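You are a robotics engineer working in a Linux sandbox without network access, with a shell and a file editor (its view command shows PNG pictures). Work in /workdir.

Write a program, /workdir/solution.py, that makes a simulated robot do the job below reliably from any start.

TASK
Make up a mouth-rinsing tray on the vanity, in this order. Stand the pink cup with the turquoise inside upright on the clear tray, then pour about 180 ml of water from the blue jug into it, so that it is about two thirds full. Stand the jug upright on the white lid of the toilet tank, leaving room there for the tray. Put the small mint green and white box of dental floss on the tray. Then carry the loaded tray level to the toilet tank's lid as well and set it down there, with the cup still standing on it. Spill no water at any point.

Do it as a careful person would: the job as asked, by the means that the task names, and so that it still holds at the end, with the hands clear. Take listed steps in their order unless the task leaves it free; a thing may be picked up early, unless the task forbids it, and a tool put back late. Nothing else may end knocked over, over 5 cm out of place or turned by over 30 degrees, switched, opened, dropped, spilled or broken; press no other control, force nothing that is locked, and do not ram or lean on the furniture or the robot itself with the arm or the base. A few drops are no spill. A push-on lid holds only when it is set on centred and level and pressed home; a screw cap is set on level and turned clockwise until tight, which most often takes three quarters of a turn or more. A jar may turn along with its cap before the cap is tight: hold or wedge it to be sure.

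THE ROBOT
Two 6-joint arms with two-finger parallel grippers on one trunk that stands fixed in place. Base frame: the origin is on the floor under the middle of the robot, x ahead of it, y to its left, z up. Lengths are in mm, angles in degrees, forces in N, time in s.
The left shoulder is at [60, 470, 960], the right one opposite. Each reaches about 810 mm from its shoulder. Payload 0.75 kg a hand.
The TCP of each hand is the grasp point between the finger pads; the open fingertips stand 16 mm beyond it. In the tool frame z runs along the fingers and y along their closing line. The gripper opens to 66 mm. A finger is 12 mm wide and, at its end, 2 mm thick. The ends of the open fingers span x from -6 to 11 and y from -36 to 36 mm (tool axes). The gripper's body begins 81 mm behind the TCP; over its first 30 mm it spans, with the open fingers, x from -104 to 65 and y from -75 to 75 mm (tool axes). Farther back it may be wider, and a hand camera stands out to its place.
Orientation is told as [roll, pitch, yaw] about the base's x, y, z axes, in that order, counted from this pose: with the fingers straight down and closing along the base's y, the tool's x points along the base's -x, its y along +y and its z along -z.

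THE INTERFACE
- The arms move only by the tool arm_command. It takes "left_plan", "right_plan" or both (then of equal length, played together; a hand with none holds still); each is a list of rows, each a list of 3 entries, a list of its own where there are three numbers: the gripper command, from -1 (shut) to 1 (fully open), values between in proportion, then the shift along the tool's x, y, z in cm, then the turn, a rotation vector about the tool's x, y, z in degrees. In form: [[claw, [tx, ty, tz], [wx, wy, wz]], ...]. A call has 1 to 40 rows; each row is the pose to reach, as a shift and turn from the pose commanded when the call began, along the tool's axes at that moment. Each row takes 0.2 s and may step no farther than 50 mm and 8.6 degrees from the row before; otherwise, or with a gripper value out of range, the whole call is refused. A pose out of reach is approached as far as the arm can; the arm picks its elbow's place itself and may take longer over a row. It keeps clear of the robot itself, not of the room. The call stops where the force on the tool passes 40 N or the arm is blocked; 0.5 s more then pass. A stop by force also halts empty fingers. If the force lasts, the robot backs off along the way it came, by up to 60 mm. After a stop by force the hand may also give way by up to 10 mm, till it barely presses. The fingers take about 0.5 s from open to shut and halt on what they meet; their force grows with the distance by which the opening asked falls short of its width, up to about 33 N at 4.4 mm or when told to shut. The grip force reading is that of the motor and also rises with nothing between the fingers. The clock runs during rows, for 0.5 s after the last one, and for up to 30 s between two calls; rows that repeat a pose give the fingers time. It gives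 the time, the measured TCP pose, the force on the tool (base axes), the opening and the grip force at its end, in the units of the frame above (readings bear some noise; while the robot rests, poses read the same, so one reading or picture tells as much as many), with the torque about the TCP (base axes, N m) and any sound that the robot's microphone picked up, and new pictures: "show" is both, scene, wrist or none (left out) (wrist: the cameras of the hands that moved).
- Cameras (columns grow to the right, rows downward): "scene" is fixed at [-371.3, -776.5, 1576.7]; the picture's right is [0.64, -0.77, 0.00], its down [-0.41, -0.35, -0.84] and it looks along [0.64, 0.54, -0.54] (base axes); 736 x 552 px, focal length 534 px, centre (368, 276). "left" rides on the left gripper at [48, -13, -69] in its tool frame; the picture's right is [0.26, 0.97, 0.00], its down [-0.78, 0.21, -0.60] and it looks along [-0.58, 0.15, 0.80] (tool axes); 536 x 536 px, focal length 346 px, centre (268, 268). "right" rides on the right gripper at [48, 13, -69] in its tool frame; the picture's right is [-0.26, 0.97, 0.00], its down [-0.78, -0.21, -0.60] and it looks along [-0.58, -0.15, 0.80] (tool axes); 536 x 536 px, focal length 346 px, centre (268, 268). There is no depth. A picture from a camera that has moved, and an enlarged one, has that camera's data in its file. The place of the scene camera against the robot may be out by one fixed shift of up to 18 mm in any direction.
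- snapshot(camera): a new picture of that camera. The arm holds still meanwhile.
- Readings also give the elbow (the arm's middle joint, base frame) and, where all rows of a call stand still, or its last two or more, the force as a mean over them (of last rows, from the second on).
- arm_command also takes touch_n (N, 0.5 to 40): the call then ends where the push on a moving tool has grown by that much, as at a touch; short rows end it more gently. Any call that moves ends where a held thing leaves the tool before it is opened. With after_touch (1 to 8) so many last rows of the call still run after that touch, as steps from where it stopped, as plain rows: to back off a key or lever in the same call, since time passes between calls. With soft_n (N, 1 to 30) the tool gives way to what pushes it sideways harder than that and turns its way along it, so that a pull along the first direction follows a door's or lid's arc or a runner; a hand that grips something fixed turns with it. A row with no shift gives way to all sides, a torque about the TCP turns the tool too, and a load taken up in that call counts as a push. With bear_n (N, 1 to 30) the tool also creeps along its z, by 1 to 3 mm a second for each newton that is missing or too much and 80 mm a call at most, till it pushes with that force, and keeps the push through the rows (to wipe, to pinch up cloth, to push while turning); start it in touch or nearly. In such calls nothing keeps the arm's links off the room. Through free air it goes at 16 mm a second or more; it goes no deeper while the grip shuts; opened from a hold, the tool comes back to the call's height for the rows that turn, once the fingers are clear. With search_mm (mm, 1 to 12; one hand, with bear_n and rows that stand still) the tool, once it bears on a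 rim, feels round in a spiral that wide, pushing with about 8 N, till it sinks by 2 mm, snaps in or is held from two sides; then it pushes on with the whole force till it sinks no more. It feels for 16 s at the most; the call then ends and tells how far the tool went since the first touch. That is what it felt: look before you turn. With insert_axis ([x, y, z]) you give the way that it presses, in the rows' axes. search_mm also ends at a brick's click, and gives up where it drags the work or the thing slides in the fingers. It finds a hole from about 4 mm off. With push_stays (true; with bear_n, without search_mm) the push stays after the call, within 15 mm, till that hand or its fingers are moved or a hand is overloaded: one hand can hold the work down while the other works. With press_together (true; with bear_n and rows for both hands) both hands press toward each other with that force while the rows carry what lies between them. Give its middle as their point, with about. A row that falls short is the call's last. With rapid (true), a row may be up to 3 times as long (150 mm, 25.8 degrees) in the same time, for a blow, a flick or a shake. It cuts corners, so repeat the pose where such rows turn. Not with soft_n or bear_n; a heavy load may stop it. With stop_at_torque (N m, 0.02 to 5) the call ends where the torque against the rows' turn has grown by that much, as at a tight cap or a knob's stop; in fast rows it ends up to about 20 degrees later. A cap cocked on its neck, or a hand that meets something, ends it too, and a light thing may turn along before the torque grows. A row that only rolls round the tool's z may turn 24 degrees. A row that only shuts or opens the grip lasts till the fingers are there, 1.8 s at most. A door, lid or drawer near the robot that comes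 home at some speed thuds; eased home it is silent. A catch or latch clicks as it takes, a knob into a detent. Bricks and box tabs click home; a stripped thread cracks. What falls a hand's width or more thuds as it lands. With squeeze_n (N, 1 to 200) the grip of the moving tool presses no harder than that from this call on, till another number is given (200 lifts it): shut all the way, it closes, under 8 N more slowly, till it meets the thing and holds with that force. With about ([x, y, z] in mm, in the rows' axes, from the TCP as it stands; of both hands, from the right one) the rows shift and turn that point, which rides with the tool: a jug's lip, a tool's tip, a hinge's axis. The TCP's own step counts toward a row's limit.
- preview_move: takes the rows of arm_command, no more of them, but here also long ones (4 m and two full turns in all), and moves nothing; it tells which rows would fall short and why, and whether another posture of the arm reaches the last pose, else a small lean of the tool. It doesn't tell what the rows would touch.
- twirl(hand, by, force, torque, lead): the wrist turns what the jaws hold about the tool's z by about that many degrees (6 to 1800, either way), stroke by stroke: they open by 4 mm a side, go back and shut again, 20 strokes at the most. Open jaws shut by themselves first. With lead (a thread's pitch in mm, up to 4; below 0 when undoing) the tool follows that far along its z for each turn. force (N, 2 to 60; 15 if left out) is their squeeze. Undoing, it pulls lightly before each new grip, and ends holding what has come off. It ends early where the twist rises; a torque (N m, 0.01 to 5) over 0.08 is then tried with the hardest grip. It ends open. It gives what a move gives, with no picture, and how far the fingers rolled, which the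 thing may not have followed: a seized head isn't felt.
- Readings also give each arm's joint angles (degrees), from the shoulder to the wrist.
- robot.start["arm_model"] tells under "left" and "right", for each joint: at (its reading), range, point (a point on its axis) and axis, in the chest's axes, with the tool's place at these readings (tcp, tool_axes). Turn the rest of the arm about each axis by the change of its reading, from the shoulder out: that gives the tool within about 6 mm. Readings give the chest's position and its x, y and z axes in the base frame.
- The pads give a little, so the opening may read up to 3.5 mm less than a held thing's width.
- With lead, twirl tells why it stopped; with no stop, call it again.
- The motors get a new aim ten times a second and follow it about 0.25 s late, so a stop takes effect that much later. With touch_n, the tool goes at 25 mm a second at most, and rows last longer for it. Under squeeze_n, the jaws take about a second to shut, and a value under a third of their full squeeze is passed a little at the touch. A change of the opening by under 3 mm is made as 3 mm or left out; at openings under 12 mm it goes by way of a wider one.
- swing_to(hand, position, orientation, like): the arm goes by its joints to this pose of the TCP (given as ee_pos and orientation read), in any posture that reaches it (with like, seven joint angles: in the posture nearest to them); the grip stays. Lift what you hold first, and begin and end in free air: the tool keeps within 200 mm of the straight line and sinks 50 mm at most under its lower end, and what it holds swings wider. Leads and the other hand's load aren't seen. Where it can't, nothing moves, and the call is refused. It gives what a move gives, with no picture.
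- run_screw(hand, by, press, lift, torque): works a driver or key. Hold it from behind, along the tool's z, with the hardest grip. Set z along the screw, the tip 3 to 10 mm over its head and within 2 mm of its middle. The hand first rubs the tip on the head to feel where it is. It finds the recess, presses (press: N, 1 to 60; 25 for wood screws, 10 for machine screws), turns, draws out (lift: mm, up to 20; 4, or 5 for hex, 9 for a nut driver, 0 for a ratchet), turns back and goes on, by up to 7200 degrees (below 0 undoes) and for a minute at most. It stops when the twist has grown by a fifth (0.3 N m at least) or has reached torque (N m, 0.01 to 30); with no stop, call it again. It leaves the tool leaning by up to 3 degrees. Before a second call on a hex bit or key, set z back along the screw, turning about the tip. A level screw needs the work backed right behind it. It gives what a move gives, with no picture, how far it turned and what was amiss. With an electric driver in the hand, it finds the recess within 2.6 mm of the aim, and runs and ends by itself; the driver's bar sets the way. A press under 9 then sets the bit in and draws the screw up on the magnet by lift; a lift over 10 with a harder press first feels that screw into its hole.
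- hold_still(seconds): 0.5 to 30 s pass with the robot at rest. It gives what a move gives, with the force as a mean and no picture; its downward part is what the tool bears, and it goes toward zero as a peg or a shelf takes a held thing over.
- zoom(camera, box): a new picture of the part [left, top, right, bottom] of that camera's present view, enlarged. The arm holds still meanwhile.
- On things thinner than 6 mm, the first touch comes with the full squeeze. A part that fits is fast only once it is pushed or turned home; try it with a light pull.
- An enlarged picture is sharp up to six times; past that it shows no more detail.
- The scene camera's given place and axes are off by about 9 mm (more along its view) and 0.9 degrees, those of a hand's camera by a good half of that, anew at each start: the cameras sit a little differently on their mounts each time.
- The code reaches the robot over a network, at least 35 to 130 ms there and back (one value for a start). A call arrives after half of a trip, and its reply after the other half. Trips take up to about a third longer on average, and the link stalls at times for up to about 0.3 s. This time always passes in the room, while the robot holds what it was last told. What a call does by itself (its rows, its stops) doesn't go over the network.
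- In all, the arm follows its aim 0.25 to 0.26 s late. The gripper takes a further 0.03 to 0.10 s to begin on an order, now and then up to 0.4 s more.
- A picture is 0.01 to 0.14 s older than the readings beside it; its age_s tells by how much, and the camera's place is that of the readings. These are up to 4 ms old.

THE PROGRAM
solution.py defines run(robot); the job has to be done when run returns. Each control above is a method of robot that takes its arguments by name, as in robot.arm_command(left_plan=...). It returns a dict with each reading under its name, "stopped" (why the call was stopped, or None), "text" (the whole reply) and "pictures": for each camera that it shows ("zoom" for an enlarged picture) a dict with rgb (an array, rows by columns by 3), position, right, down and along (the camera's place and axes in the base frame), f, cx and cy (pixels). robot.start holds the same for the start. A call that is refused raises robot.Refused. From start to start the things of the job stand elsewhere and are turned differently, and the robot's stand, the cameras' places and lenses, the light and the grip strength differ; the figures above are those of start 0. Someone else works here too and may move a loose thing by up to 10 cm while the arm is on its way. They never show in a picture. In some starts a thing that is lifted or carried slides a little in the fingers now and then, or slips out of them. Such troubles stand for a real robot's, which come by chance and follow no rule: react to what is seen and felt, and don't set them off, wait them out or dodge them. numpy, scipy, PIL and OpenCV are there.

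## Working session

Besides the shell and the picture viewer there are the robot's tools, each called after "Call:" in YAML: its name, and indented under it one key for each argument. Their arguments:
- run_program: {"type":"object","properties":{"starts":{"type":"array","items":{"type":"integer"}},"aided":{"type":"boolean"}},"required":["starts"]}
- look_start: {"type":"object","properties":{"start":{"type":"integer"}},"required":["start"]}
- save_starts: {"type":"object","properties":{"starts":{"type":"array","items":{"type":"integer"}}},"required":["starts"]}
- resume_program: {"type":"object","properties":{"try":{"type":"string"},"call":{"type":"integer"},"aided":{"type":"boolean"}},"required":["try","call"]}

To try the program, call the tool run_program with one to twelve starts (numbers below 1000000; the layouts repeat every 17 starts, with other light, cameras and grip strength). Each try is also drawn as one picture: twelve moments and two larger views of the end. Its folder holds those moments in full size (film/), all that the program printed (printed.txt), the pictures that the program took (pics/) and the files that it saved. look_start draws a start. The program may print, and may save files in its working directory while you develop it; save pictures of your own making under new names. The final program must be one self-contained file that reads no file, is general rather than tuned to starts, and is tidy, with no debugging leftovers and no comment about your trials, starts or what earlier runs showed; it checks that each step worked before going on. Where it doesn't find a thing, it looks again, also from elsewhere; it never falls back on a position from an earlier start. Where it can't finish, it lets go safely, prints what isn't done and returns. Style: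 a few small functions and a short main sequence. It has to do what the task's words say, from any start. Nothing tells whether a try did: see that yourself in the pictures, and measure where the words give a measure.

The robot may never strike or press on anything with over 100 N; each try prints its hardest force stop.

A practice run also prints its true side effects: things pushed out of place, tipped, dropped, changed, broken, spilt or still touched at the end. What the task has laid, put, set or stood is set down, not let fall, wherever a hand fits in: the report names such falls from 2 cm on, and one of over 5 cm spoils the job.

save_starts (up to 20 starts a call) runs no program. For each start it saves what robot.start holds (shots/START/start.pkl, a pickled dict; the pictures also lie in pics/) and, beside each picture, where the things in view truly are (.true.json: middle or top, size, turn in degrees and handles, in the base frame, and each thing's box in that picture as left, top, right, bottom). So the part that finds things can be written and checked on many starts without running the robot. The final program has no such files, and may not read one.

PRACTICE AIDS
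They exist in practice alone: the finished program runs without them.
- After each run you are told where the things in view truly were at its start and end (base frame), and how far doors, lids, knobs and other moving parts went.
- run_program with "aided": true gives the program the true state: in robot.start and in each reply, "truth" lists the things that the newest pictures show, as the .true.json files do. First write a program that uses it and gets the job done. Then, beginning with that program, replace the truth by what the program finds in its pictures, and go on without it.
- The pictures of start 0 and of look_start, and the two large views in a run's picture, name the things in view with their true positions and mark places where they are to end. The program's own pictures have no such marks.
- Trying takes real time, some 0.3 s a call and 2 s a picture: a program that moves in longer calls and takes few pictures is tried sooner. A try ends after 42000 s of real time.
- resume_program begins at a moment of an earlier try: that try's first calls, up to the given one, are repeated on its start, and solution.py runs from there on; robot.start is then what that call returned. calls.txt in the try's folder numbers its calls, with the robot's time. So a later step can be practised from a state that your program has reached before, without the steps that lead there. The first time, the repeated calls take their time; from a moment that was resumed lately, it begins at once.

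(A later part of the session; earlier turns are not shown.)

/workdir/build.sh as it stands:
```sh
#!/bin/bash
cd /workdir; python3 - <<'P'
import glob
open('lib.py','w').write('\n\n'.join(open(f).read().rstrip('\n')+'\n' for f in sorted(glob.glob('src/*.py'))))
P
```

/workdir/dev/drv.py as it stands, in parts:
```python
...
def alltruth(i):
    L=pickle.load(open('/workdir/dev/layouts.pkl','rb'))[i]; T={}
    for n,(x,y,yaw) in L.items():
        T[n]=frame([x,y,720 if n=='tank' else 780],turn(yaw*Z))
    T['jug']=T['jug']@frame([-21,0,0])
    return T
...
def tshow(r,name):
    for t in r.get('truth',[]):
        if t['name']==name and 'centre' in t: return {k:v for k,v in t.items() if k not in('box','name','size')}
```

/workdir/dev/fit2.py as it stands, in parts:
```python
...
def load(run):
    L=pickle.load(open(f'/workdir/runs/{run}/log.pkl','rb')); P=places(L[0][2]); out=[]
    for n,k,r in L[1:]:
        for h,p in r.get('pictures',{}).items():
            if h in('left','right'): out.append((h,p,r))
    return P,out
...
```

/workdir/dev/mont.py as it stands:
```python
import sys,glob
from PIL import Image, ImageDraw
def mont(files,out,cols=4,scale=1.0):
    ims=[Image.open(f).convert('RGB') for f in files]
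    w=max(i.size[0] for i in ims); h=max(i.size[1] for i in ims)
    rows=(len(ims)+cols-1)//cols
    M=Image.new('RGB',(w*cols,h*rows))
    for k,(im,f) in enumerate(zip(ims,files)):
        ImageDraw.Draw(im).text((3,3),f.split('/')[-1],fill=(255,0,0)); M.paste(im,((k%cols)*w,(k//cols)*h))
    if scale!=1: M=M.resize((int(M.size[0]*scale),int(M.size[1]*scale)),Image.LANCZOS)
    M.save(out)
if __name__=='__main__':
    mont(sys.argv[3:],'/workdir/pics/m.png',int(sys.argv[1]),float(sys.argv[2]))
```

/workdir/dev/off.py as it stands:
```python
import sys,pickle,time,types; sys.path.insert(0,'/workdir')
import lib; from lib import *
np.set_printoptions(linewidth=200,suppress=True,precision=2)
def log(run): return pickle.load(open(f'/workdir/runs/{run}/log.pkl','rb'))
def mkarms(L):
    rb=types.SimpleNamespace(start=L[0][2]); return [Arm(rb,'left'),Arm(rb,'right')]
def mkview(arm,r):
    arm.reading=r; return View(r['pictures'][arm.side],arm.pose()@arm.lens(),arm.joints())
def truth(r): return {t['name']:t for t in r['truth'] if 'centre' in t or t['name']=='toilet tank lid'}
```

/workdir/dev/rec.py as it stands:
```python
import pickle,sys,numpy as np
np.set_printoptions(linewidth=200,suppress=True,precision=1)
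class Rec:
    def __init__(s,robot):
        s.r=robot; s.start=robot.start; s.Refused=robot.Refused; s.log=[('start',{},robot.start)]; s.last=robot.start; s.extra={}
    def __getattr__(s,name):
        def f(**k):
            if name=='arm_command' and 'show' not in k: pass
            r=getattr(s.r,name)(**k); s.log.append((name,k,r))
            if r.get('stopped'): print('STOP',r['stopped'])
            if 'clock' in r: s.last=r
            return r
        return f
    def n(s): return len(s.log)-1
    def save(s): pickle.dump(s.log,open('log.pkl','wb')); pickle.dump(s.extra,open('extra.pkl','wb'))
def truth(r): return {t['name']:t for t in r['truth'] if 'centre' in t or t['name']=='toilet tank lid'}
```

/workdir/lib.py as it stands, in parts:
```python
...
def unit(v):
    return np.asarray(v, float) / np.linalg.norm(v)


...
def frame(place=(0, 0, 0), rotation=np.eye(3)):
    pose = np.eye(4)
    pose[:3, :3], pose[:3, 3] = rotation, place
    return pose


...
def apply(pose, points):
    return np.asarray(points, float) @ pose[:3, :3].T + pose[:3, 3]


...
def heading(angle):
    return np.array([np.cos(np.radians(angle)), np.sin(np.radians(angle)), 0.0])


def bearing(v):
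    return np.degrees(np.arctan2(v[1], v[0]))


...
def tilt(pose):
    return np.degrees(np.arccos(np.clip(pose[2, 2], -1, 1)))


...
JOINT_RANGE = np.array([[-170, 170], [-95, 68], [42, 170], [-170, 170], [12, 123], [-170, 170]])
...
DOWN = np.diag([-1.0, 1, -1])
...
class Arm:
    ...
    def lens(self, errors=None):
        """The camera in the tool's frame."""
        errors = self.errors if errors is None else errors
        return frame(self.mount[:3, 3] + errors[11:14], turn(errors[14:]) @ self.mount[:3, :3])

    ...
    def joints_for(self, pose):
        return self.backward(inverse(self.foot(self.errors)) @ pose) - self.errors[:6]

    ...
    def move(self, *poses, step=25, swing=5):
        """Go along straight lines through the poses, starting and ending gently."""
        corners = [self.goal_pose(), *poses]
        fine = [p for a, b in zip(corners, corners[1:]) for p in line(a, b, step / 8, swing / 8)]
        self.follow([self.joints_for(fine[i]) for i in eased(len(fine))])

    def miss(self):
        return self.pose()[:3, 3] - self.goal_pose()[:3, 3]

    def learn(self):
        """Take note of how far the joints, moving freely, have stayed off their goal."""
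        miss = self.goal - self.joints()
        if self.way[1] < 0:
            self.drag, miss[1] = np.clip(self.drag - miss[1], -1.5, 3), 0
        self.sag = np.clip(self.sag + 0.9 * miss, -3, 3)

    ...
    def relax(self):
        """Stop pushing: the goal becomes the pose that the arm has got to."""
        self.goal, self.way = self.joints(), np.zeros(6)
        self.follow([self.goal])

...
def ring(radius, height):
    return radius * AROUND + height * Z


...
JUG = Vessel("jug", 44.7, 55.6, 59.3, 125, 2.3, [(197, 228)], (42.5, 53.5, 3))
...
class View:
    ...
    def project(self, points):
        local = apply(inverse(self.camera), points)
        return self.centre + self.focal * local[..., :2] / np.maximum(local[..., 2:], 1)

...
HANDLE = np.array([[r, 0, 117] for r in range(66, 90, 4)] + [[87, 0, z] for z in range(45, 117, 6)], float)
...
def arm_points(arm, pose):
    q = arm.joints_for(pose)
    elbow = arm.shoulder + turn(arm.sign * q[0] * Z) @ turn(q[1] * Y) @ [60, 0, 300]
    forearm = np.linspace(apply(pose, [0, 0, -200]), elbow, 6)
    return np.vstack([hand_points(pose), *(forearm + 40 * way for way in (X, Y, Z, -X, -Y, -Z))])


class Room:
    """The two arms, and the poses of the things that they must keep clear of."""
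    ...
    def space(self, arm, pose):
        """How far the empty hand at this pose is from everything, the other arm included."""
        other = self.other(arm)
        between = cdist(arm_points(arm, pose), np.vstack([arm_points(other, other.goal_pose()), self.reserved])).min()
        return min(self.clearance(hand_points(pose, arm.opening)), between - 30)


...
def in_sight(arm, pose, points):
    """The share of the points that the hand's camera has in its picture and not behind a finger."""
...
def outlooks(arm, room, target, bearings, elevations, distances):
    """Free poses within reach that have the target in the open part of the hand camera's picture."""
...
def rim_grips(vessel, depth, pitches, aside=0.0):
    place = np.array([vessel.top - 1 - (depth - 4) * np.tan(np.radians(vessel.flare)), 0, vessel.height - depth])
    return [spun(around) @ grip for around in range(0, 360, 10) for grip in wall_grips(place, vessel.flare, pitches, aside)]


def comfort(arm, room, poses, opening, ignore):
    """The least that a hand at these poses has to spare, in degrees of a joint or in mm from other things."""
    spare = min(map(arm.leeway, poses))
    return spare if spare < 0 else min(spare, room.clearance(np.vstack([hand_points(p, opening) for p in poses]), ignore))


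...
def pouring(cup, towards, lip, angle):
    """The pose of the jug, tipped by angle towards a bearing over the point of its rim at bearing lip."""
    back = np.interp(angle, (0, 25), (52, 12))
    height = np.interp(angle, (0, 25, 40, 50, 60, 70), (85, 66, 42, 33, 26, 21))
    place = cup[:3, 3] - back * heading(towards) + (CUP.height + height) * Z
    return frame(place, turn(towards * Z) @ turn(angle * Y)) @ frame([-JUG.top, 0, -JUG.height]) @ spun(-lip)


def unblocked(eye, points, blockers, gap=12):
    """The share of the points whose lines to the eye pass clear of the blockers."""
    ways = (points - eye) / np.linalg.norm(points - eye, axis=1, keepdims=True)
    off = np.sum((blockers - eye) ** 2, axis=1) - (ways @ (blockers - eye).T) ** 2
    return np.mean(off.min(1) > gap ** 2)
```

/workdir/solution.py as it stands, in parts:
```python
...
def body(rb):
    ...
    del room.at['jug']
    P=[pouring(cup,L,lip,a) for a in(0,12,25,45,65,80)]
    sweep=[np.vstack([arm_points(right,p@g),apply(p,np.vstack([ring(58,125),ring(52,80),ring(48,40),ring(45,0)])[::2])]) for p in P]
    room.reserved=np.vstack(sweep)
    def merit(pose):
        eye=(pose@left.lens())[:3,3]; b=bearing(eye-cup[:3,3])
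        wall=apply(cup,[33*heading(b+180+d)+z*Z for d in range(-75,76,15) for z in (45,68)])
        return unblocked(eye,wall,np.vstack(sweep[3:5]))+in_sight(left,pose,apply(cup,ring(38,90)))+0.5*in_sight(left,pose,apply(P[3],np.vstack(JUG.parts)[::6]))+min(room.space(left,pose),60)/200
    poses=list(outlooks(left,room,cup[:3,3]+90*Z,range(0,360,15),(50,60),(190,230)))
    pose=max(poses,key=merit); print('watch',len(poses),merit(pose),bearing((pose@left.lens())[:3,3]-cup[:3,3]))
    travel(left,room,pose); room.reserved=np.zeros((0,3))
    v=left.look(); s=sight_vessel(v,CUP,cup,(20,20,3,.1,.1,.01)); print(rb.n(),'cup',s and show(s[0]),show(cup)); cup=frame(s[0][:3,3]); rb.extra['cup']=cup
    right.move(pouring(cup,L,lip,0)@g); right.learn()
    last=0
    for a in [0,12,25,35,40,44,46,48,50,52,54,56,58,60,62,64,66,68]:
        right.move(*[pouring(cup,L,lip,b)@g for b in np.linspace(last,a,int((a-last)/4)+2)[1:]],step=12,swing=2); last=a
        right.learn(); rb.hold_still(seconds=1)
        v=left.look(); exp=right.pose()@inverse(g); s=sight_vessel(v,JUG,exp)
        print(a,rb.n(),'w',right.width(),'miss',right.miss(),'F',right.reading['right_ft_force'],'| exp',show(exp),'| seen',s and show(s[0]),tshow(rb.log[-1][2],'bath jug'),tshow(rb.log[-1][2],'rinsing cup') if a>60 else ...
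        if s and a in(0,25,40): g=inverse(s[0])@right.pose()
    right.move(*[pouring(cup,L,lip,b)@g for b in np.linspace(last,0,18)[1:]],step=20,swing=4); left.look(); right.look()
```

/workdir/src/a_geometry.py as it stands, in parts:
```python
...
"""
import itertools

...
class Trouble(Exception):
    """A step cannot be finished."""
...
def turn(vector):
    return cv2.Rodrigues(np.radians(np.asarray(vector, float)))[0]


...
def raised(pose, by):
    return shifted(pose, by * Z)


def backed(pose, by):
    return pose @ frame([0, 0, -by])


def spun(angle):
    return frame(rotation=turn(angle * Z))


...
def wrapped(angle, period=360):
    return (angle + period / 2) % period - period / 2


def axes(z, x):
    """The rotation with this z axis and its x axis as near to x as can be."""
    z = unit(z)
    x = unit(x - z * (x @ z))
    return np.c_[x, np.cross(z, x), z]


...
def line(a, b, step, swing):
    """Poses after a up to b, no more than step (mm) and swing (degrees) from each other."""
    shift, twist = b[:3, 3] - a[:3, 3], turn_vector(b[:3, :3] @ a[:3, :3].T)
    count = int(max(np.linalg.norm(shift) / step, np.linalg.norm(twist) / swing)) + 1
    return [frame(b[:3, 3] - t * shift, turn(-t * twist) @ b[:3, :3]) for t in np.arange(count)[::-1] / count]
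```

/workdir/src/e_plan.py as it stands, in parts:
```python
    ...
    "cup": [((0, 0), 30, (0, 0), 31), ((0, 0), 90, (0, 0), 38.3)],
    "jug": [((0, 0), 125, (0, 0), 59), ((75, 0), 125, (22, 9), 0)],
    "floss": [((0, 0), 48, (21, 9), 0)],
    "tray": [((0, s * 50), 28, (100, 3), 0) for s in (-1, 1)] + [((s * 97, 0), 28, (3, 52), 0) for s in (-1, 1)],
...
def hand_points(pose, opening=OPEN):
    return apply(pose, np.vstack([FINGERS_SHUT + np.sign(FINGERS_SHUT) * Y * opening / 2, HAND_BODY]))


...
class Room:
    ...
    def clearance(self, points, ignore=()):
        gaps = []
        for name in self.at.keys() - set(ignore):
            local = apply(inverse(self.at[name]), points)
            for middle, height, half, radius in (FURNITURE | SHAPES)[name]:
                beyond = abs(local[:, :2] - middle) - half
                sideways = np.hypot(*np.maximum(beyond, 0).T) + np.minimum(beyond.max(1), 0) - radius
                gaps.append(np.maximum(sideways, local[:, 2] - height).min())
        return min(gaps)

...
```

```bash
cd /workdir; ls src runs; cat > dev/study3.py <<'P'
import sys; sys.path[:0]=['/workdir/dev']
from drv import *
import types
np.set_printoptions(linewidth=200,suppress=True,precision=0)
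i=int(sys.argv[1]); pitch=float(sys.argv[2])
st=pickle.load(open(f'/workdir/shots/{i}/start.pkl','rb'))
room=Room(types.SimpleNamespace(start=st)); T=alltruth(i); left,right=room.left,room.right
for n in('tray','floss'): room.at[n]=T[n]
cup=room.at['cup']=frame(apply(T['tray'],[0,0,3]))
right.goal=right.joints_for(frame([300,-430,1080],DOWN))
ALL=list(outlooks(left,room,cup[:3,3]+90*Z,range(0,360,20),(35,45,55,65,75),(180,240,300)))
print(len(ALL))
AP=[arm_points(left,p) for p in ALL]
for sg in (pitch,-pitch):
  g=[g for g in rim_grips(JUG,14,[sg],14)[:2] if g[2,0]>0][0]; lip=bearing(g[:3,3])+180
  for L in range(-180,180,20):
    P=[pouring(cup,L,lip,a) for a in(0,25,45,60,78)]
    c=comfort(right,room,[p@g for p in P],8,['cup'])
    if c<3: continue
    sweep=[np.vstack([arm_points(right,p@g),apply(p,np.vstack([ring(58,125),ring(52,80),ring(48,40),ring(45,0)])[::2])]) for p in P]
    S=np.vstack(sweep); res=[]
    for pose,ap in zip(ALL,AP):
        d=cdist(ap,S).min()
        if d<55: continue
        eye=(pose@left.lens())[:3,3]; b=bearing(eye-cup[:3,3]); r=eye-cup[:3,3]-90*Z
        wall=apply(cup,[33*heading(b+180+k)+z*Z for k in range(-75,76,15) for z in (45,68)])
        u=unblocked(eye,wall,np.vstack(sweep[2:4]))
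        res.append((round(u,2),round(b),round(np.degrees(np.arcsin(r[2]/np.linalg.norm(r)))),round(np.linalg.norm(r)),round(d),round(in_sight(left,pose,apply(cup,ring(38,90))),1)))
    res=[r for r in sorted(res,reverse=True) if r[2]>=45]
    print('pitch',sg,'L',L,'comfort',round(c),len(res),[tuple(map(float,r)) for r in res[:3]])
P
python3 dev/study3.py 2 40; python3 dev/study3.py 15 45
```

```text
runs:
002_start1
003_start1
004_start1
004_start4
005_start15
005_start2
006_start15
006_start2
007_start15
007_start2
008_start2

src:
a_geometry.py
b_arm.py
c_sight.py
d_find.py
e_plan.py
f_grip.py
g_pour.py
1500
pitch 40.0 L 100 comfort 10 99 [(1.0, 100.0, 45.0, 300.0, 78.0, 1.0), (1.0, 100.0, 45.0, 300.0, 77.0, 1.0), (1.0, 100.0, 45.0, 300.0, 74.0, 1.0)]
pitch 40.0 L 120 comfort 11 143 [(1.0, 120.0, 45.0, 300.0, 78.0, 1.0), (1.0, 120.0, 45.0, 300.0, 74.0, 1.0), (1.0, 120.0, 45.0, 300.0, 69.0, 1.0)]
pitch -40.0 L -80 comfort 3 14 [(0.32, 40.0, 55.0, 300.0, 67.0, 1.0), (0.32, 40.0, 55.0, 300.0, 65.0, 1.0), (0.32, 40.0, 55.0, 300.0, 62.0, 1.0)]
pitch -40.0 L -20 comfort 7 144 [(0.91, 40.0, 45.0, 300.0, 120.0, 1.0), (0.91, 40.0, 45.0, 300.0, 115.0, 1.0), (0.91, 40.0, 45.0, 300.0, 111.0, 1.0)]
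pitch -40.0 L 0 comfort 9 191 [(1.0, 40.0, 45.0, 300.0, 113.0, 1.0), (1.0, 40.0, 45.0, 300.0, 111.0, 1.0), (1.0, 40.0, 45.0, 300.0, 102.0, 1.0)]
pitch -40.0 L 20 comfort 13 233 [(1.0, 60.0, 45.0, 300.0, 113.0, 1.0), (1.0, 60.0, 45.0, 300.0, 111.0, 1.0), (1.0, 60.0, 45.0, 300.0, 107.0, 1.0)]
1666
pitch 45.0 L 120 comfort 12 153 [(1.0, 140.0, 45.0, 300.0, 62.0, 1.0), (1.0, 140.0, 45.0, 300.0, 61.0, 1.0), (1.0, 140.0, 45.0, 300.0, 57.0, 1.0)]
pitch -45.0 L -20 comfort 5 132 [(0.91, 40.0, 45.0, 300.0, 109.0, 1.0), (0.91, 40.0, 45.0, 300.0, 105.0, 1.0), (0.91, 40.0, 45.0, 240.0, 57.0, 1.0)]
pitch -45.0 L 0 comfort 17 191 [(1.0, 40.0, 45.0, 300.0, 100.0, 1.0), (1.0, 40.0, 45.0, 300.0, 93.0, 1.0), (1.0, 40.0, 45.0, 240.0, 74.0, 1.0)]
```

```bash
cd /workdir; python3 - <<'P'
s=open('solution.py').read()
s=s.replace("range(0,360,15),(50,60),(190,230)))","range(0,360,15),(45,50,55),(240,300)))")
s=s.replace("+min(room.space(left,pose),60)/200","+min(room.space(left,pose),60)/200+(eye[2]-cup[2,3]-90)/np.linalg.norm(eye-cup[:3,3]-90*Z)")
s=s.replace("        if s and a in(0,25,40)","        px=v.project(apply(cup,[0,0,75])); z=rb.zoom(camera='left',box=[int(px[0]-65),int(px[1]-65),int(px[0]+65),int(px[1]+65)])\n        if s and a in(0,25,40)")
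open('solution.py','w').write(s)
P
```

```text
(no output)
```

Call:
run_program:
  starts: [2]
  aided: true

```text
start 2: the program crashed; ended at 78 s after 34 calls; force stops 0; side effects: bath jug is still touched; picture: runs/009_start2/film.png
truly, at the start (base frame, mm): rinsing cup middle [271.0, 169.0, 825.0], turned 48.0 degrees; clear tray top [290.0, -47.0, 783.0], turned -168.0 degrees; bath jug middle [519.0, -13.0, 843.0], turned 77.0 degrees; toilet tank lid top [676.0, -493.0, 720.0], turned -90.0 degrees; dental floss box middle [263.0, 295.0, 798.0], turned 135.0 degrees; clear tray middle [290.0, -47.0, 794.0], turned -168.0 degrees; floss box lid middle [263.0, 295.0, 822.0], turned to -0.0 degrees (shut 0.0, open 140.0); nail remover bottle cap middle [656.0, -19.0, 906.0], turned -90.0 degrees; serum bottle cap middle [687.0, -21.0, 947.0], turned -90.0 degrees
truly, at the end (base frame, mm): rinsing cup middle [298.0, -59.0, 829.0], turned -1.0 degrees; clear tray top [290.0, -47.0, 783.0], turned -168.0 degrees; bath jug middle [489.0, -44.0, 904.0], turned 63.0 degrees; toilet tank lid top [676.0, -493.0, 720.0], turned -90.0 degrees; dental floss box middle [263.0, 295.0, 798.0], turned 135.0 degrees; clear tray middle [290.0, -47.0, 794.0], turned -168.0 degrees; argan oil bottle cap middle [666.0, -108.0, 941.0], turned -90.0 degrees; tea tree oil bottle cap middle [670.0, -64.0, 924.0], turned -90.0 degrees; nail remover bottle cap middle [656.0, -19.0, 906.0], turned -90.0 degrees; argan oil bottle middle [666.0, -108.0, 872.0], turned -90.0 degrees; serum bottle cap middle [687.0, -21.0, 947.0], turned -90.0 degrees; aloe gel bottle cap middle [702.0, -119.0, 967.0], turned -90.0 degrees; tea tree oil bottle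 middle [670.0, -64.0, 856.0], turned -90.0 degrees; nail remover bottle middle [656.0, -19.0, 847.0], turned -90.0 degrees; aloe gel bottle middle [702.0, -119.0, 880.0], turned -90.0 degrees; serum bottle middle [687.0, -21.0, 870.0], turned -90.0 degrees
truly, parts that move: floss box lid turns from 0 (shut) to 140 (open) degrees: -0 at the start, -0 to -0 on the way, -0 at the end; basin stopper slides from 0 (shut) to 10 (open) mm: 0 at the start, 0 to 0 on the way, 0 at the end; basin cold tap turns from 0 (shut) to 80 (open) degrees: 0 at the start, 0 to 0 on the way, 0 at the end
   lower -6 [ 0.1 -0.1 -0.1]
   lower -2 [ 0.  -0.1  0.4]
   lower 2 [0.  0.1 1. ]
   lower 6 [ 0.4 -1.7  4.8]
   lower 10 [ 1.2 -2.9  8.6]
plan 10.775235617329884 105 69.51335400630644 -33.48664599369358 [[57.0, -6.0, 129.0, -52.0, 37.0, -92.0], [70.0, 7.0, 111.0, -55.0, 67.0, -101.0], [75.0, 18.0, 101.0, -60.0, 84.0, -108.0], [79.0, 29.0, 90.0, -67.0, 99.0, -120.0], [81.0, 37.0, 81.0, -75.0, 109.0, -132.0]]
24 jug seen [515.8 -30.2 780.8] tilt 0.1 to -169 yaw 77 [514.3 -33.5 780. ] tilt 0.0 to 0 yaw 77
width 7.2 {'centre': [527.0, -11.0, 844.0], 'yaw': 72.0, 'tilt': 1, 'foot_top_z': [779.0, 908.0]}
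miss [ -3.1   0.2 -16.7] 7.2
watch 150 3.4970620489633926 75.0
33 cup [298.4 -56.5 784.7] tilt 0.0 to 178 yaw 0 [298.7 -56.3 785. ] tilt 0.0 to 0 yaw 0
Traceback (most recent call last):
  File "solution.py", line 7, in run
    try: body(rb)
         ~~~~^^^^
  File "solution.py", line 52, in body
    right.move(pouring(cup,L,lip,0)@g); right.learn()
    ~~~~~~~~~~^^^^^^^^^^^^^^^^^^^^^^^^
  File "/workdir/lib.py", line 213, in move
    self.follow([self.joints_for(fine[i]) for i in eased(len(fine))])
    ~~~~~~~~~~~^^^^^^^^^^^^^^^^^^^^^^^^^^^^^^^^^^^^^^^^^^^^^^^^^^^^^^
  File "/workdir/lib.py", line 207, in follow
    self.send(aims[1:])
    ~~~~~~~~~^^^^^^^^^^
  File "/workdir/lib.py", line 196, in send
    raise Trouble(f"the {self.side} arm was stopped: {self.reading['stopped'] or 'out of reach'}")
lib.Trouble: the right arm was stopped: out of reach
```

```bash
cd /workdir; python3 - <<'P'
import sys; sys.path.insert(0,'dev')
from off import *
L=log('009_start2')
print(L[-1][2]['text']); print(len(L[-1][1]['right_plan']))
P
python3 dev/mont.py 4 0.8 $(ls runs/009_start2/pics/*.png | grep -v 000_ | tail -4)
```

```text
clock: 77.7
left_ee_pos: [343.9, 88.2, 1052.7]
left_orientation: [-14.2, -25.4, -94.0]
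left_ft_force: [-8.1, 8.5, -2.3]
left_torque: [0.32, 0.22, -0.14]
left_width: 65.9
left_grip_force: 0.2
left_joint angles: [41.8, 19.0, 0.0, 70.3, 28.6, 87.1, -56.1]
left_elbow: [175.1, 367.0, 1223.9]
right_ee_pos: [510.0, -94.7, 951.5]
right_orientation: [-2.8, 40.0, -140.9]
right_ft_force: [19.9, 14.5, -5.0]
right_torque: [-0.33, 0.22, 0.06]
right_width: 7.2
right_grip_force: 33.3
right_joint angles: [38.8, 24.1, 0.0, 86.5, 6.2, 29.5, 174.4]
right_elbow: [198.0, -358.9, 1209.8]
right hand out of reach, approached as far as the arm can: row 5 (row 5: joint 6 at its end (1 is at the shoulder); short by 25.0 mm and 5.0 degrees)
right joints allow a turn about the tool's z of: [0.0, -350.0]
chest position: [0.0, -0.0, 959.9]
chest axes: [[1.0, 0.0, -0.0001], [0.0, 1.0, 0.0], [0.0001, 0.0, 1.0]]
15
```

View /workdir/runs/009_start2/film.png

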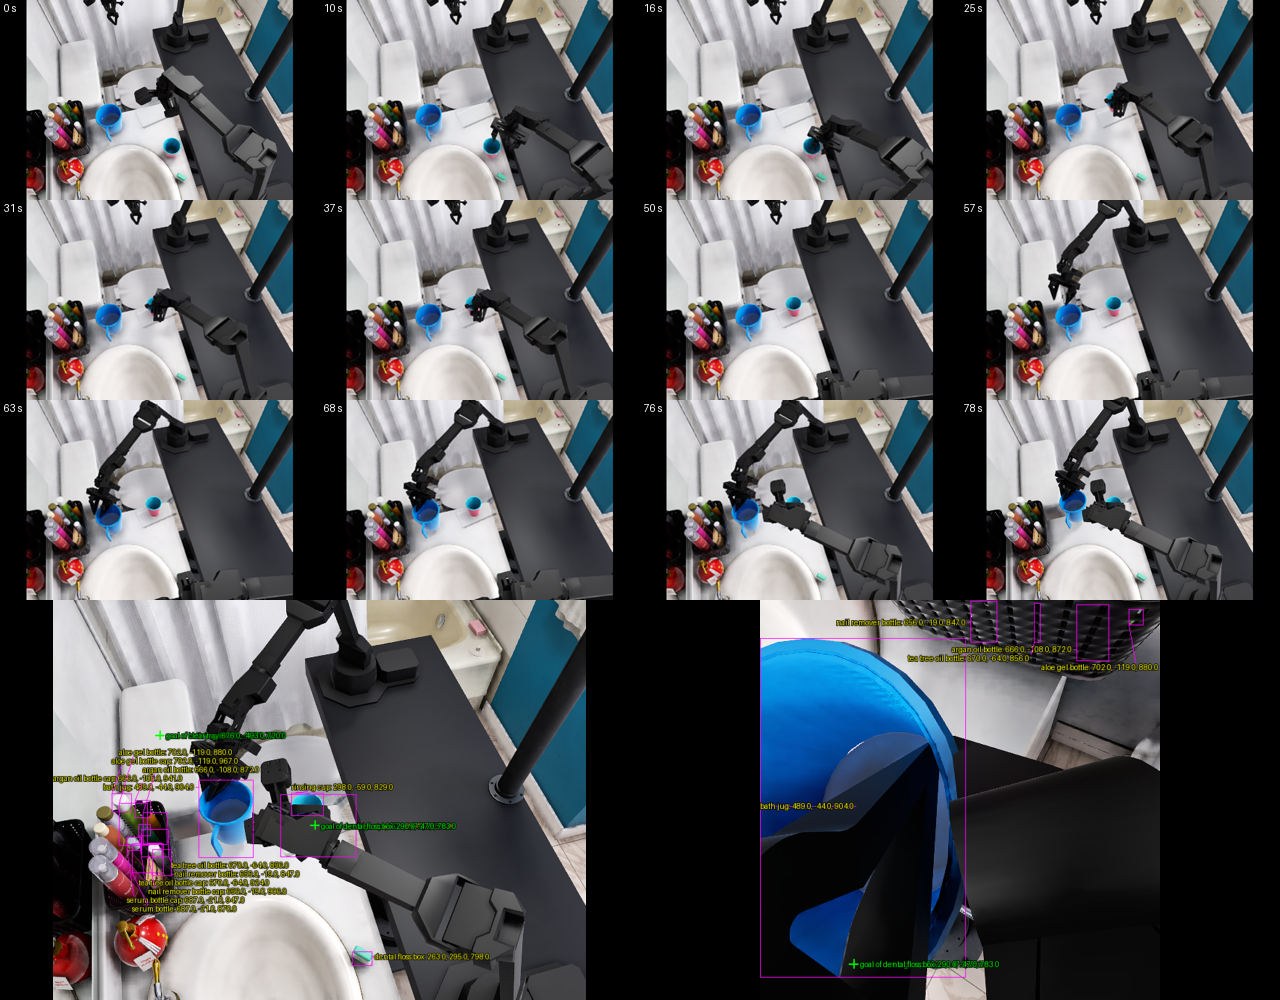

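```bash
cd /workdir; cat > dev/t_shift.py <<'P'
import sys; sys.path.insert(0,'/workdir/dev')
from off import *
from drv import tshow
def cen(t):
    c=np.array(t['centre'],float)
    return c
for run in sys.argv[1:]:
    L=log(run); arms=dict(zip(('left','right'),mkarms(L))); E=pickle.load(open(f'/workdir/runs/{run}/extra.pkl','rb'))['errors']
    for a,e in zip(arms.values(),E): a.errors=e
    for i,(n,k,r) in enumerate(L):
        for s,a in arms.items():
            if n=='arm_command' and s+'_plan' in k and 'squeeze_n' in k and k[s+'_plan'][0][0]==-1:
                name='rinsing cup' if s=='left' else 'bath jug'
                j=max(j for j in range(i) if tshow(L[j][2],name)); t0=tshow(L[j][2],name); t1=tshow(r,name)
                a.reading=r; p=a.pose()
                c0,c1=cen(t0),cen(t1)
                if s=='right': c0=c0-21*heading(t0['yaw']); c1=c1-21*heading(t1['yaw'])
                out=unit((p[:3,3]-c0)*[1,1,0]); tan=np.cross(Z,out); tan*=np.sign(tan@p[:3,2] or 1)
                print(run,i,name,'pitch',round(180-tilt(p)),'x-side',round(p[:3,0]@tan,2),'w',r[s+'_width'],'shift out',round((c1-c0)@out,1),'along',round((c1-c0)@tan,1),'tilt',t1['tilt'],'yaw',t1['yaw']-t0['yaw'])
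P
python3 dev/t_shift.py 006_start2 006_start15 007_start2 007_start15 008_start2 009_start2
```

```text
006_start2 18 bath jug pitch 35 x-side 0.8 w 6.5 shift out 4.6 along 0.9 tilt 1 yaw 2.0
006_start15 20 bath jug pitch 46 x-side 0.68 w 9.6 shift out 3.9 along -1.8 tilt 2 yaw -2.0
007_start2 8 rinsing cup pitch 16 x-side 0.96 w 4.0 shift out 1.7 along 5.8 tilt 1 yaw 9.0
007_start2 31 rinsing cup pitch 31 x-side 0.87 w 5.0 shift out 2.4 along 3.3 tilt 1 yaw -3.0
007_start15 8 rinsing cup pitch 17 x-side 0.96 w 3.2 shift out -0.6 along 4.1 tilt 0 yaw -7.0
007_start15 31 rinsing cup pitch 31 x-side 0.87 w 4.0 shift out 0.0 along 3.6 tilt 5 yaw -5.0
008_start2 7 rinsing cup pitch 16 x-side 0.96 w 3.2 shift out 0.1 along 7.1 tilt 6 yaw 12.0
008_start2 30 bath jug pitch 40 x-side 0.72 w 7.2 shift out 3.4 along 9.3 tilt 2 yaw -8.0
009_start2 7 rinsing cup pitch 17 x-side 0.96 w 2.9 shift out 0.1 along 7.1 tilt 6 yaw 12.0
009_start2 29 bath jug pitch 41 x-side 0.73 w 7.2 shift out 4.3 along 5.2 tilt 1 yaw -5.0
```

```bash
cd /workdir; cat > src/f_grip.py <<'P'
# ---------------------------------------------------------------- gripping and carrying

def wall_grips(place, flare, pitches, depth=0.0):
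    """Ways to pinch, at place, a wall that faces +x and leans out by flare. The hand is pitched along the wall.

    The fingers' middle under a rim that is depth above place comes to lie at place.
    """
    out, up = turn(flare * Y) @ X, turn(flare * Y) @ Z
    for pitch, flip in itertools.product(pitches, (1, -1)):
        down = -turn(pitch * out) @ up
        rotation = axes(down, flip * np.cross(out, down))
        middle = 2.5 * rotation[1, 0] + np.clip(17 * down[1], -4.5, 4.5) + 0.9 * depth * down[1] / down[2]
        yield frame(place - middle * Y, rotation)


def rim_grips(vessel, radius, depth, pitches, step):
    grips = list(wall_grips(np.array([radius, 0, vessel.height - depth]), vessel.flare, pitches, depth))
    return [spun(around) @ grip for around in range(0, 360, step) for grip in grips]


@dataclass
class Load:
    """How a thing is carried: the hand's possible poses in its frame, and what belongs to it."""
    name: str
    grips: list
    opening: float
    squeeze: float
    points: np.ndarray
    along: tuple = ()


def comfort(arm, room, load, grip, poses):
    """The least that is to spare with the load at these poses: degrees of a joint, or mm from other things."""
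    joints = []
    for pose in poses:
        joints.append(arm.joints_for(pose @ grip))
        leeway = min((joints - JOINT_RANGE[:, 0]).min(), (JOINT_RANGE[:, 1] - joints).min())
        if leeway < 0:
            return leeway
    if len(poses) > 1 and abs(np.diff(joints, axis=0)).max() > 180:
        return -1.0
    points = np.vstack([np.vstack([hand_points(p @ grip, 18), apply(raised(p, 20), load.points)]) for p in poses])
    return min(leeway, room.clearance(points, (load.name, *load.along)))


def in_steps(poses):
    return [poses[0]] + [p for a, b in zip(poses, poses[1:]) for p in line(a, b, 25, 8)]


def best_route(arm, room, load, options):
    """Of pairs of a grip and a route of the load, the most comfortable that is clear all the way."""
    def merit(spare, grip):
        return min(spare, 16) + 0.3 * tilt(grip)

    rough = [(comfort(arm, room, load, grip, route), grip, route) for grip, route in options]
    best, best_merit = None, -np.inf
    for spare, grip, route in sorted((r for r in rough if r[0] > 0), key=lambda r: -merit(*r[:2]) - 0.02 * r[0]):
        if merit(spare, grip) <= best_merit + 0.5:
            break
        spare = comfort(arm, room, load, grip, in_steps(route))
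        if spare > 0 and merit(spare, grip) > best_merit:
            best, best_merit = (grip, route), merit(spare, grip)
    if best is None:
        raise Trouble(f"no way to carry the {load.name}")
    return best


def open_grips(arm, room, load):
    """The grips that the hand can get to where the load stands now."""
    for grip in load.grips:
        pose = room.at[load.name] @ grip
        way = [pose, backed(pose, 25), backed(pose, 55)]
        if min(map(arm.leeway, way)) > 0 and room.clearance(
                np.vstack([hand_points(p, load.opening) for p in way[:2]] + [hand_points(way[2])]), [load.name]) > 6:
            yield grip


def lower(arm, pose):
    """Lower what the hand holds until it stands, which is expected at this pose of the hand."""
    for height in (30, 14):
        arm.move(raised(pose, height), step=8)
        arm.learn()
    for depth in range(-6, 40, 4):
        arm.move(raised(pose, -depth), step=6)
        if arm.miss()[2] > 7:
            return arm.relax()
    raise Trouble("nothing to stand the load on")
P
sed -i 's/^import itertools$/import itertools\nfrom dataclasses import dataclass/' src/a_geometry.py
python3 - <<'P'
s=open('/workdir/src/e_plan.py').read()
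s=s.replace('''    "jug": [((0, 0), 125, (0, 0), 59), ((75, 0), 125, (22, 9), 0)],
''','''    "jug": [((0, 0), 125, (0, 0), 59)],
    "handle": [((77, 0), 125, (20, 9), 0)],
''')
s=s.replace("np.maximum(sideways, local[:, 2] - height).min())","np.maximum(sideways, local[:, 2] - height).min())")
open('/workdir/src/e_plan.py','w').write(s)
P
./build.sh
cat > dev/study4.py <<'P'
import sys; sys.path[:0]=['/workdir/dev']
from drv import *
import types,itertools
np.set_printoptions(linewidth=220,suppress=True,precision=0)
def vpts(v): return np.vstack([ring(r,z)[::6] for r,z in zip(np.linspace(v.foot,v.rim,4),np.linspace(0,v.height,4))])
J=Load('jug',rim_grips(JUG,50,14,[s*p for p in range(25,56,5) for s in(1,-1)],10),32,200,np.vstack([vpts(JUG),HANDLE[::3]+[8,0,0]]),('handle',))
def one(i):
    st=pickle.load(open(f'/workdir/shots/{i}/start.pkl','rb'))
    room=Room(types.SimpleNamespace(start=st)); T=alltruth(i); left,right=room.left,room.right
    for n in('tray','floss','jug'): room.at[n]=T[n]
    room.at['handle']=jug=T['jug']
    cup=room.at['cup']=frame(apply(T['tray'],[0,0,4]))
    t=time.time(); G=list(open_grips(right,room,J))
    def options():
        for g in G:
            for off in (0,-20,20):
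                lip=bearing(g[:3,3])+180+off
                if abs(wrapped(lip))<45: continue
                for L in range(-180,180,15):
                    P=[pouring(cup,L,lip,a) for a in(0,25,45,60,76)]
                    if right.leeway(P[-1]@g)<0: continue
                    for rise in (50,115):
                        top=[frame([*p[:2,3],780+rise],p[:3,:3]) for p in(jug,P[0])]
                        yield g,[jug,*top,*P]
    O=list(options()); t1=time.time()
    try:
        g,route=best_route(right,room,J,O)
        s=f"pitch {180-tilt(g):.0f} around {bearing((jug@g)[:3,3]-jug[:3,3]):.0f} xup {g[2,0]>0} L {bearing(route[-1][:,2]):.0f} rise {route[1][2,3]-780} comfort {comfort(right,room,J,g,in_steps(route)):.0f} q {right.joints_for(jug@g)} {right.joints_for(route[1]@g)} {right.joints_for(route[-1]@g)}"
    except Trouble as e: s=str(e)
    return f"{i} grips {len(G)} options {len(O)} t {t1-t:.1f} {time.time()-t1:.1f} {s}"
if __name__=='__main__':
    from multiprocessing import Pool
    for r in Pool(4).imap(one,range(17)): print(r)
P
nproc; OMP_NUM_THREADS=1 python3 dev/study4.py
```

```text
2
0 grips 104 options 5758 t 4.0 7.9 pitch 35 around -52 xup False L 150 rise 50.0 comfort 17 q [42. 42. 65. -3. 38. 15.] [42. 39. 60. -3. 45. 14.] [ 74.  24. 102. -94.  65.  51.]
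1 grips 105 options 6246 t 4.1 8.2 pitch 30 around -84 xup False L 120 rise 50.0 comfort 17 q [ 46.  41.  65. -23.  51.  59.] [ 46.  39.  60. -21.  59.  55.] [ 73.  40.  66. -64.  95.  17.]
2 grips 246 options 11630 t 6.4 18.8 pitch 25 around -74 xup True L 120 rise 50.0 comfort 16 q [  42.   39.   67.   -8.   49. -150.] [  42.   37.   62.   -7.   57. -152.] [  81.   36.   83.  -69.  107. -121.]
3 grips 105 options 7238 t 3.9 9.0 pitch 30 around -84 xup False L 120 rise 50.0 comfort 17 q [ 46.  41.  65. -23.  51.  59.] [ 46.  39.  60. -21.  59.  55.] [ 76.  33.  78. -62.  95.  23.]
4 grips 203 options 7084 t 5.4 10.7 pitch 35 around -67 xup False L 120 rise 50.0 comfort 17 q [ 46.  42.  65. -20.  42.  43.] [ 46.  40.  60. -17.  49.  39.] [ 79.  51.  61. -83. 105.  56.]
5 grips 105 options 6246 t 4.2 7.9 pitch 30 around -84 xup False L 120 rise 50.0 comfort 17 q [ 46.  41.  65. -23.  51.  59.] [ 46.  39.  60. -21.  59.  55.] [ 73.  40.  66. -64.  95.  17.]
6 grips 105 options 6246 t 4.1 7.9 pitch 30 around -84 xup False L 120 rise 50.0 comfort 17 q [ 46.  41.  65. -23.  51.  59.] [ 46.  39.  60. -21.  59.  55.] [ 73.  40.  66. -64.  95.  17.]
7 grips 64 options 2714 t 2.5 3.1 pitch 40 around -65 xup True L 120 rise 50.0 comfort 16 q [  47.   45.   62.  -23.   37. -137.] [  47.   42.   58.  -20.   44. -141.] [  80.   48.   68.  -86.  101. -123.]
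8 grips 245 options 9598 t 6.1 14.4 pitch 25 around -113 xup False L 135 rise 50.0 comfort 17 q [ 47.  39.  67. -25.  64.  85.] [ 47.  37.  61. -24.  71.  81.] [ 73.  36.  72. -66.  86.  12.]
9 grips 105 options 6246 t 4.1 7.7 pitch 30 around -84 xup False L 120 rise 50.0 comfort 17 q [ 46.  41.  65. -23.  51.  59.] [ 46.  39.  60. -21.  59.  55.] [ 73.  40.  66. -64.  95.  17.]
10 grips 221 options 9584 t 5.5 13.4 pitch 30 around 166 xup True L 0 rise 115.0 comfort 16 q [ 43.  36.  73.  18.  44. 134.] [ 43.  32.  59.  14.  62. 140.] [ 37.  39.  80.  73. 107. 120.]
11 grips 64 options 2714 t 2.4 3.1 pitch 40 around -65 xup True L 120 rise 50.0 comfort 16 q [  47.   45.   62.  -23.   37. -137.] [  47.   42.   58.  -20.   44. -141.] [  80.   48.   68.  -86.  101. -123.]
12 grips 5 options 302 t 0.6 0.2 no way to carry the jug
13 grips 28 options 1754 t 1.5 1.8 no way to carry the jug
14 grips 110 options 3706 t 3.0 4.5 pitch 45 around -59 xup True L 120 rise 50.0 comfort 16 q [  49.   46.   62.  -27.   31. -135.] [  49.   43.   58.  -23.   38. -141.] [  80.   47.   73.  -90.  100. -118.]
15 grips 5 options 198 t 0.5 0.1 no way to carry the jug
16 grips 64 options 2714 t 2.4 2.3 pitch 40 around -65 xup True L 120 rise 50.0 comfort 16 q [  47.   45.   62.  -23.   37. -137.] [  47.   42.   58.  -20.   44. -141.] [  80.   48.   68.  -86.  101. -123.]
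```

```bash
cd /workdir; python3 - <<'P'
import sys,glob; sys.path.insert(0,'dev')
from off import *
seen={}
for run in ['004_start1','005_start2','006_start2','007_start2','009_start2']:
    for n,k,r in log(run):
        for t in r.get('truth',[]):
            if 'centre' in t and 'size' in t and t['name'] not in seen: seen[t['name']]=t
for t in sorted(seen.values(),key=lambda t:t['centre'][0]): print(t['name'],t['centre'],t['size'],t.get('yaw'),t.get('foot_top_z'))
P
```

```text
dental floss box [252.0, 318.0, 798.0] [42.0, 18.0, 36.0] 123.0 [780.0, 816.0]
toothbrush [264.0, 637.0, 874.0] [185.0, 14.0, 18.0] -166.0 [782.0, 966.0]
deodorant stick cap [293.0, 692.0, 939.0] [57.0, 29.0, 36.0] -40.0 [921.0, 957.0]
deodorant stick [293.0, 692.0, 868.0] [52.0, 29.0, 166.0] -40.0 [785.0, 951.0]
rinsing cup [313.0, 99.0, 825.0] [76.0, 76.0, 90.0] -13.0 [780.0, 870.0]
clear tray [330.0, -20.0, 794.0] [200.0, 105.0, 28.0] 0.0 [780.0, 808.0]
lotion bottle cap [343.0, 654.0, 965.0] [23.0, 22.0, 20.0] 125.0 [955.0, 975.0]
lotion bottle [343.0, 654.0, 877.0] [62.0, 36.0, 185.0] 125.0 [785.0, 970.0]
hair oil bottle [388.0, 669.0, 881.0] [32.0, 32.0, 193.0] -90.0 [785.0, 978.0]
eye wash bottle cap [405.0, 636.0, 961.0] [19.0, 18.0, 20.0] -90.0 [951.0, 971.0]
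eye wash bottle [405.0, 636.0, 875.0] [32.0, 32.0, 181.0] -90.0 [785.0, 966.0]
toiletry caddy [415.0, 684.0, 852.0] [166.0, 350.0, 144.0] -93.0 [780.0, 924.0]
hairbrush [427.0, 689.0, 884.0] [220.0, 32.0, 32.0] -101.0 [775.0, 993.0]
cream tube [443.0, 637.0, 878.0] [50.0, 33.0, 170.0] -80.0 [792.0, 965.0]
mouthwash bottle cap [475.0, 645.0, 957.0] [35.0, 32.0, 20.0] -70.0 [947.0, 967.0]
mouthwash bottle [475.0, 645.0, 873.0] [48.0, 38.0, 177.0] -70.0 [785.0, 962.0]
bath jug [500.0, -20.0, 843.0] [151.0, 109.0, 125.0] 180.0 [780.0, 905.0]
body spray [528.0, 666.0, 904.0] [80.0, 40.0, 239.0] -94.0 [785.0, 1024.0]
body spray cap [528.0, 666.0, 1000.0] [86.0, 40.0, 60.0] -94.0 [970.0, 1030.0]
nail remover bottle cap [656.0, -19.0, 906.0] [26.0, 24.0, 20.0] -90.0 [896.0, 916.0]
nail remover bottle [656.0, -19.0, 847.0] [26.0, 26.0, 127.0] -90.0 [784.0, 911.0]
face wash tube [663.0, 42.0, 869.0] [60.0, 40.0, 154.0] -98.0 [791.0, 946.0]
argan oil bottle cap [666.0, -108.0, 941.0] [19.0, 18.0, 50.0] -90.0 [916.0, 966.0]
argan oil bottle [666.0, -108.0, 872.0] [28.0, 28.0, 177.0] -90.0 [784.0, 961.0]
tea tree oil bottle cap [670.0, -64.0, 924.0] [21.0, 20.0, 20.0] -90.0 [914.0, 934.0]
tea tree oil bottle [670.0, -64.0, 856.0] [28.0, 28.0, 145.0] -90.0 [784.0, 929.0]
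toilet tank lid [676.0, -493.0, 698.0] [520.0, 222.0, 43.0] -90.0 [677.0, 720.0]
serum bottle cap [687.0, -21.0, 947.0] [19.0, 18.0, 30.0] -90.0 [932.0, 962.0]
serum bottle [687.0, -21.0, 870.0] [30.0, 30.0, 173.0] -90.0 [784.0, 957.0]
toiletry basket [699.0, -29.0, 839.0] [245.0, 145.0, 118.0] -88.0 [780.0, 898.0]
aloe gel bottle cap [702.0, -119.0, 967.0] [34.0, 31.0, 30.0] -90.0 [952.0, 982.0]
aloe gel bottle [702.0, -119.0, 880.0] [33.0, 33.0, 193.0] -90.0 [784.0, 977.0]
soap dispenser [722.0, 148.0, 841.0] [108.0, 108.0, 122.0] -160.0 [780.0, 902.0]
body mist can [726.0, 55.0, 893.0] [38.0, 38.0, 219.0] -110.0 [784.0, 1003.0]
body mist can cap [728.0, 12.0, 1006.0] [45.0, 40.0, 45.0] -110.0 [984.0, 1029.0]
hair oil bottle cap [733.0, -40.0, 999.0] [26.0, 24.0, 20.0] -105.0 [989.0, 1009.0]
micellar water bottle cap [735.0, -94.0, 975.0] [35.0, 32.0, 14.0] -90.0 [968.0, 982.0]
micellar water bottle [735.0, -94.0, 880.0] [40.0, 40.0, 193.0] -90.0 [784.0, 977.0]
```

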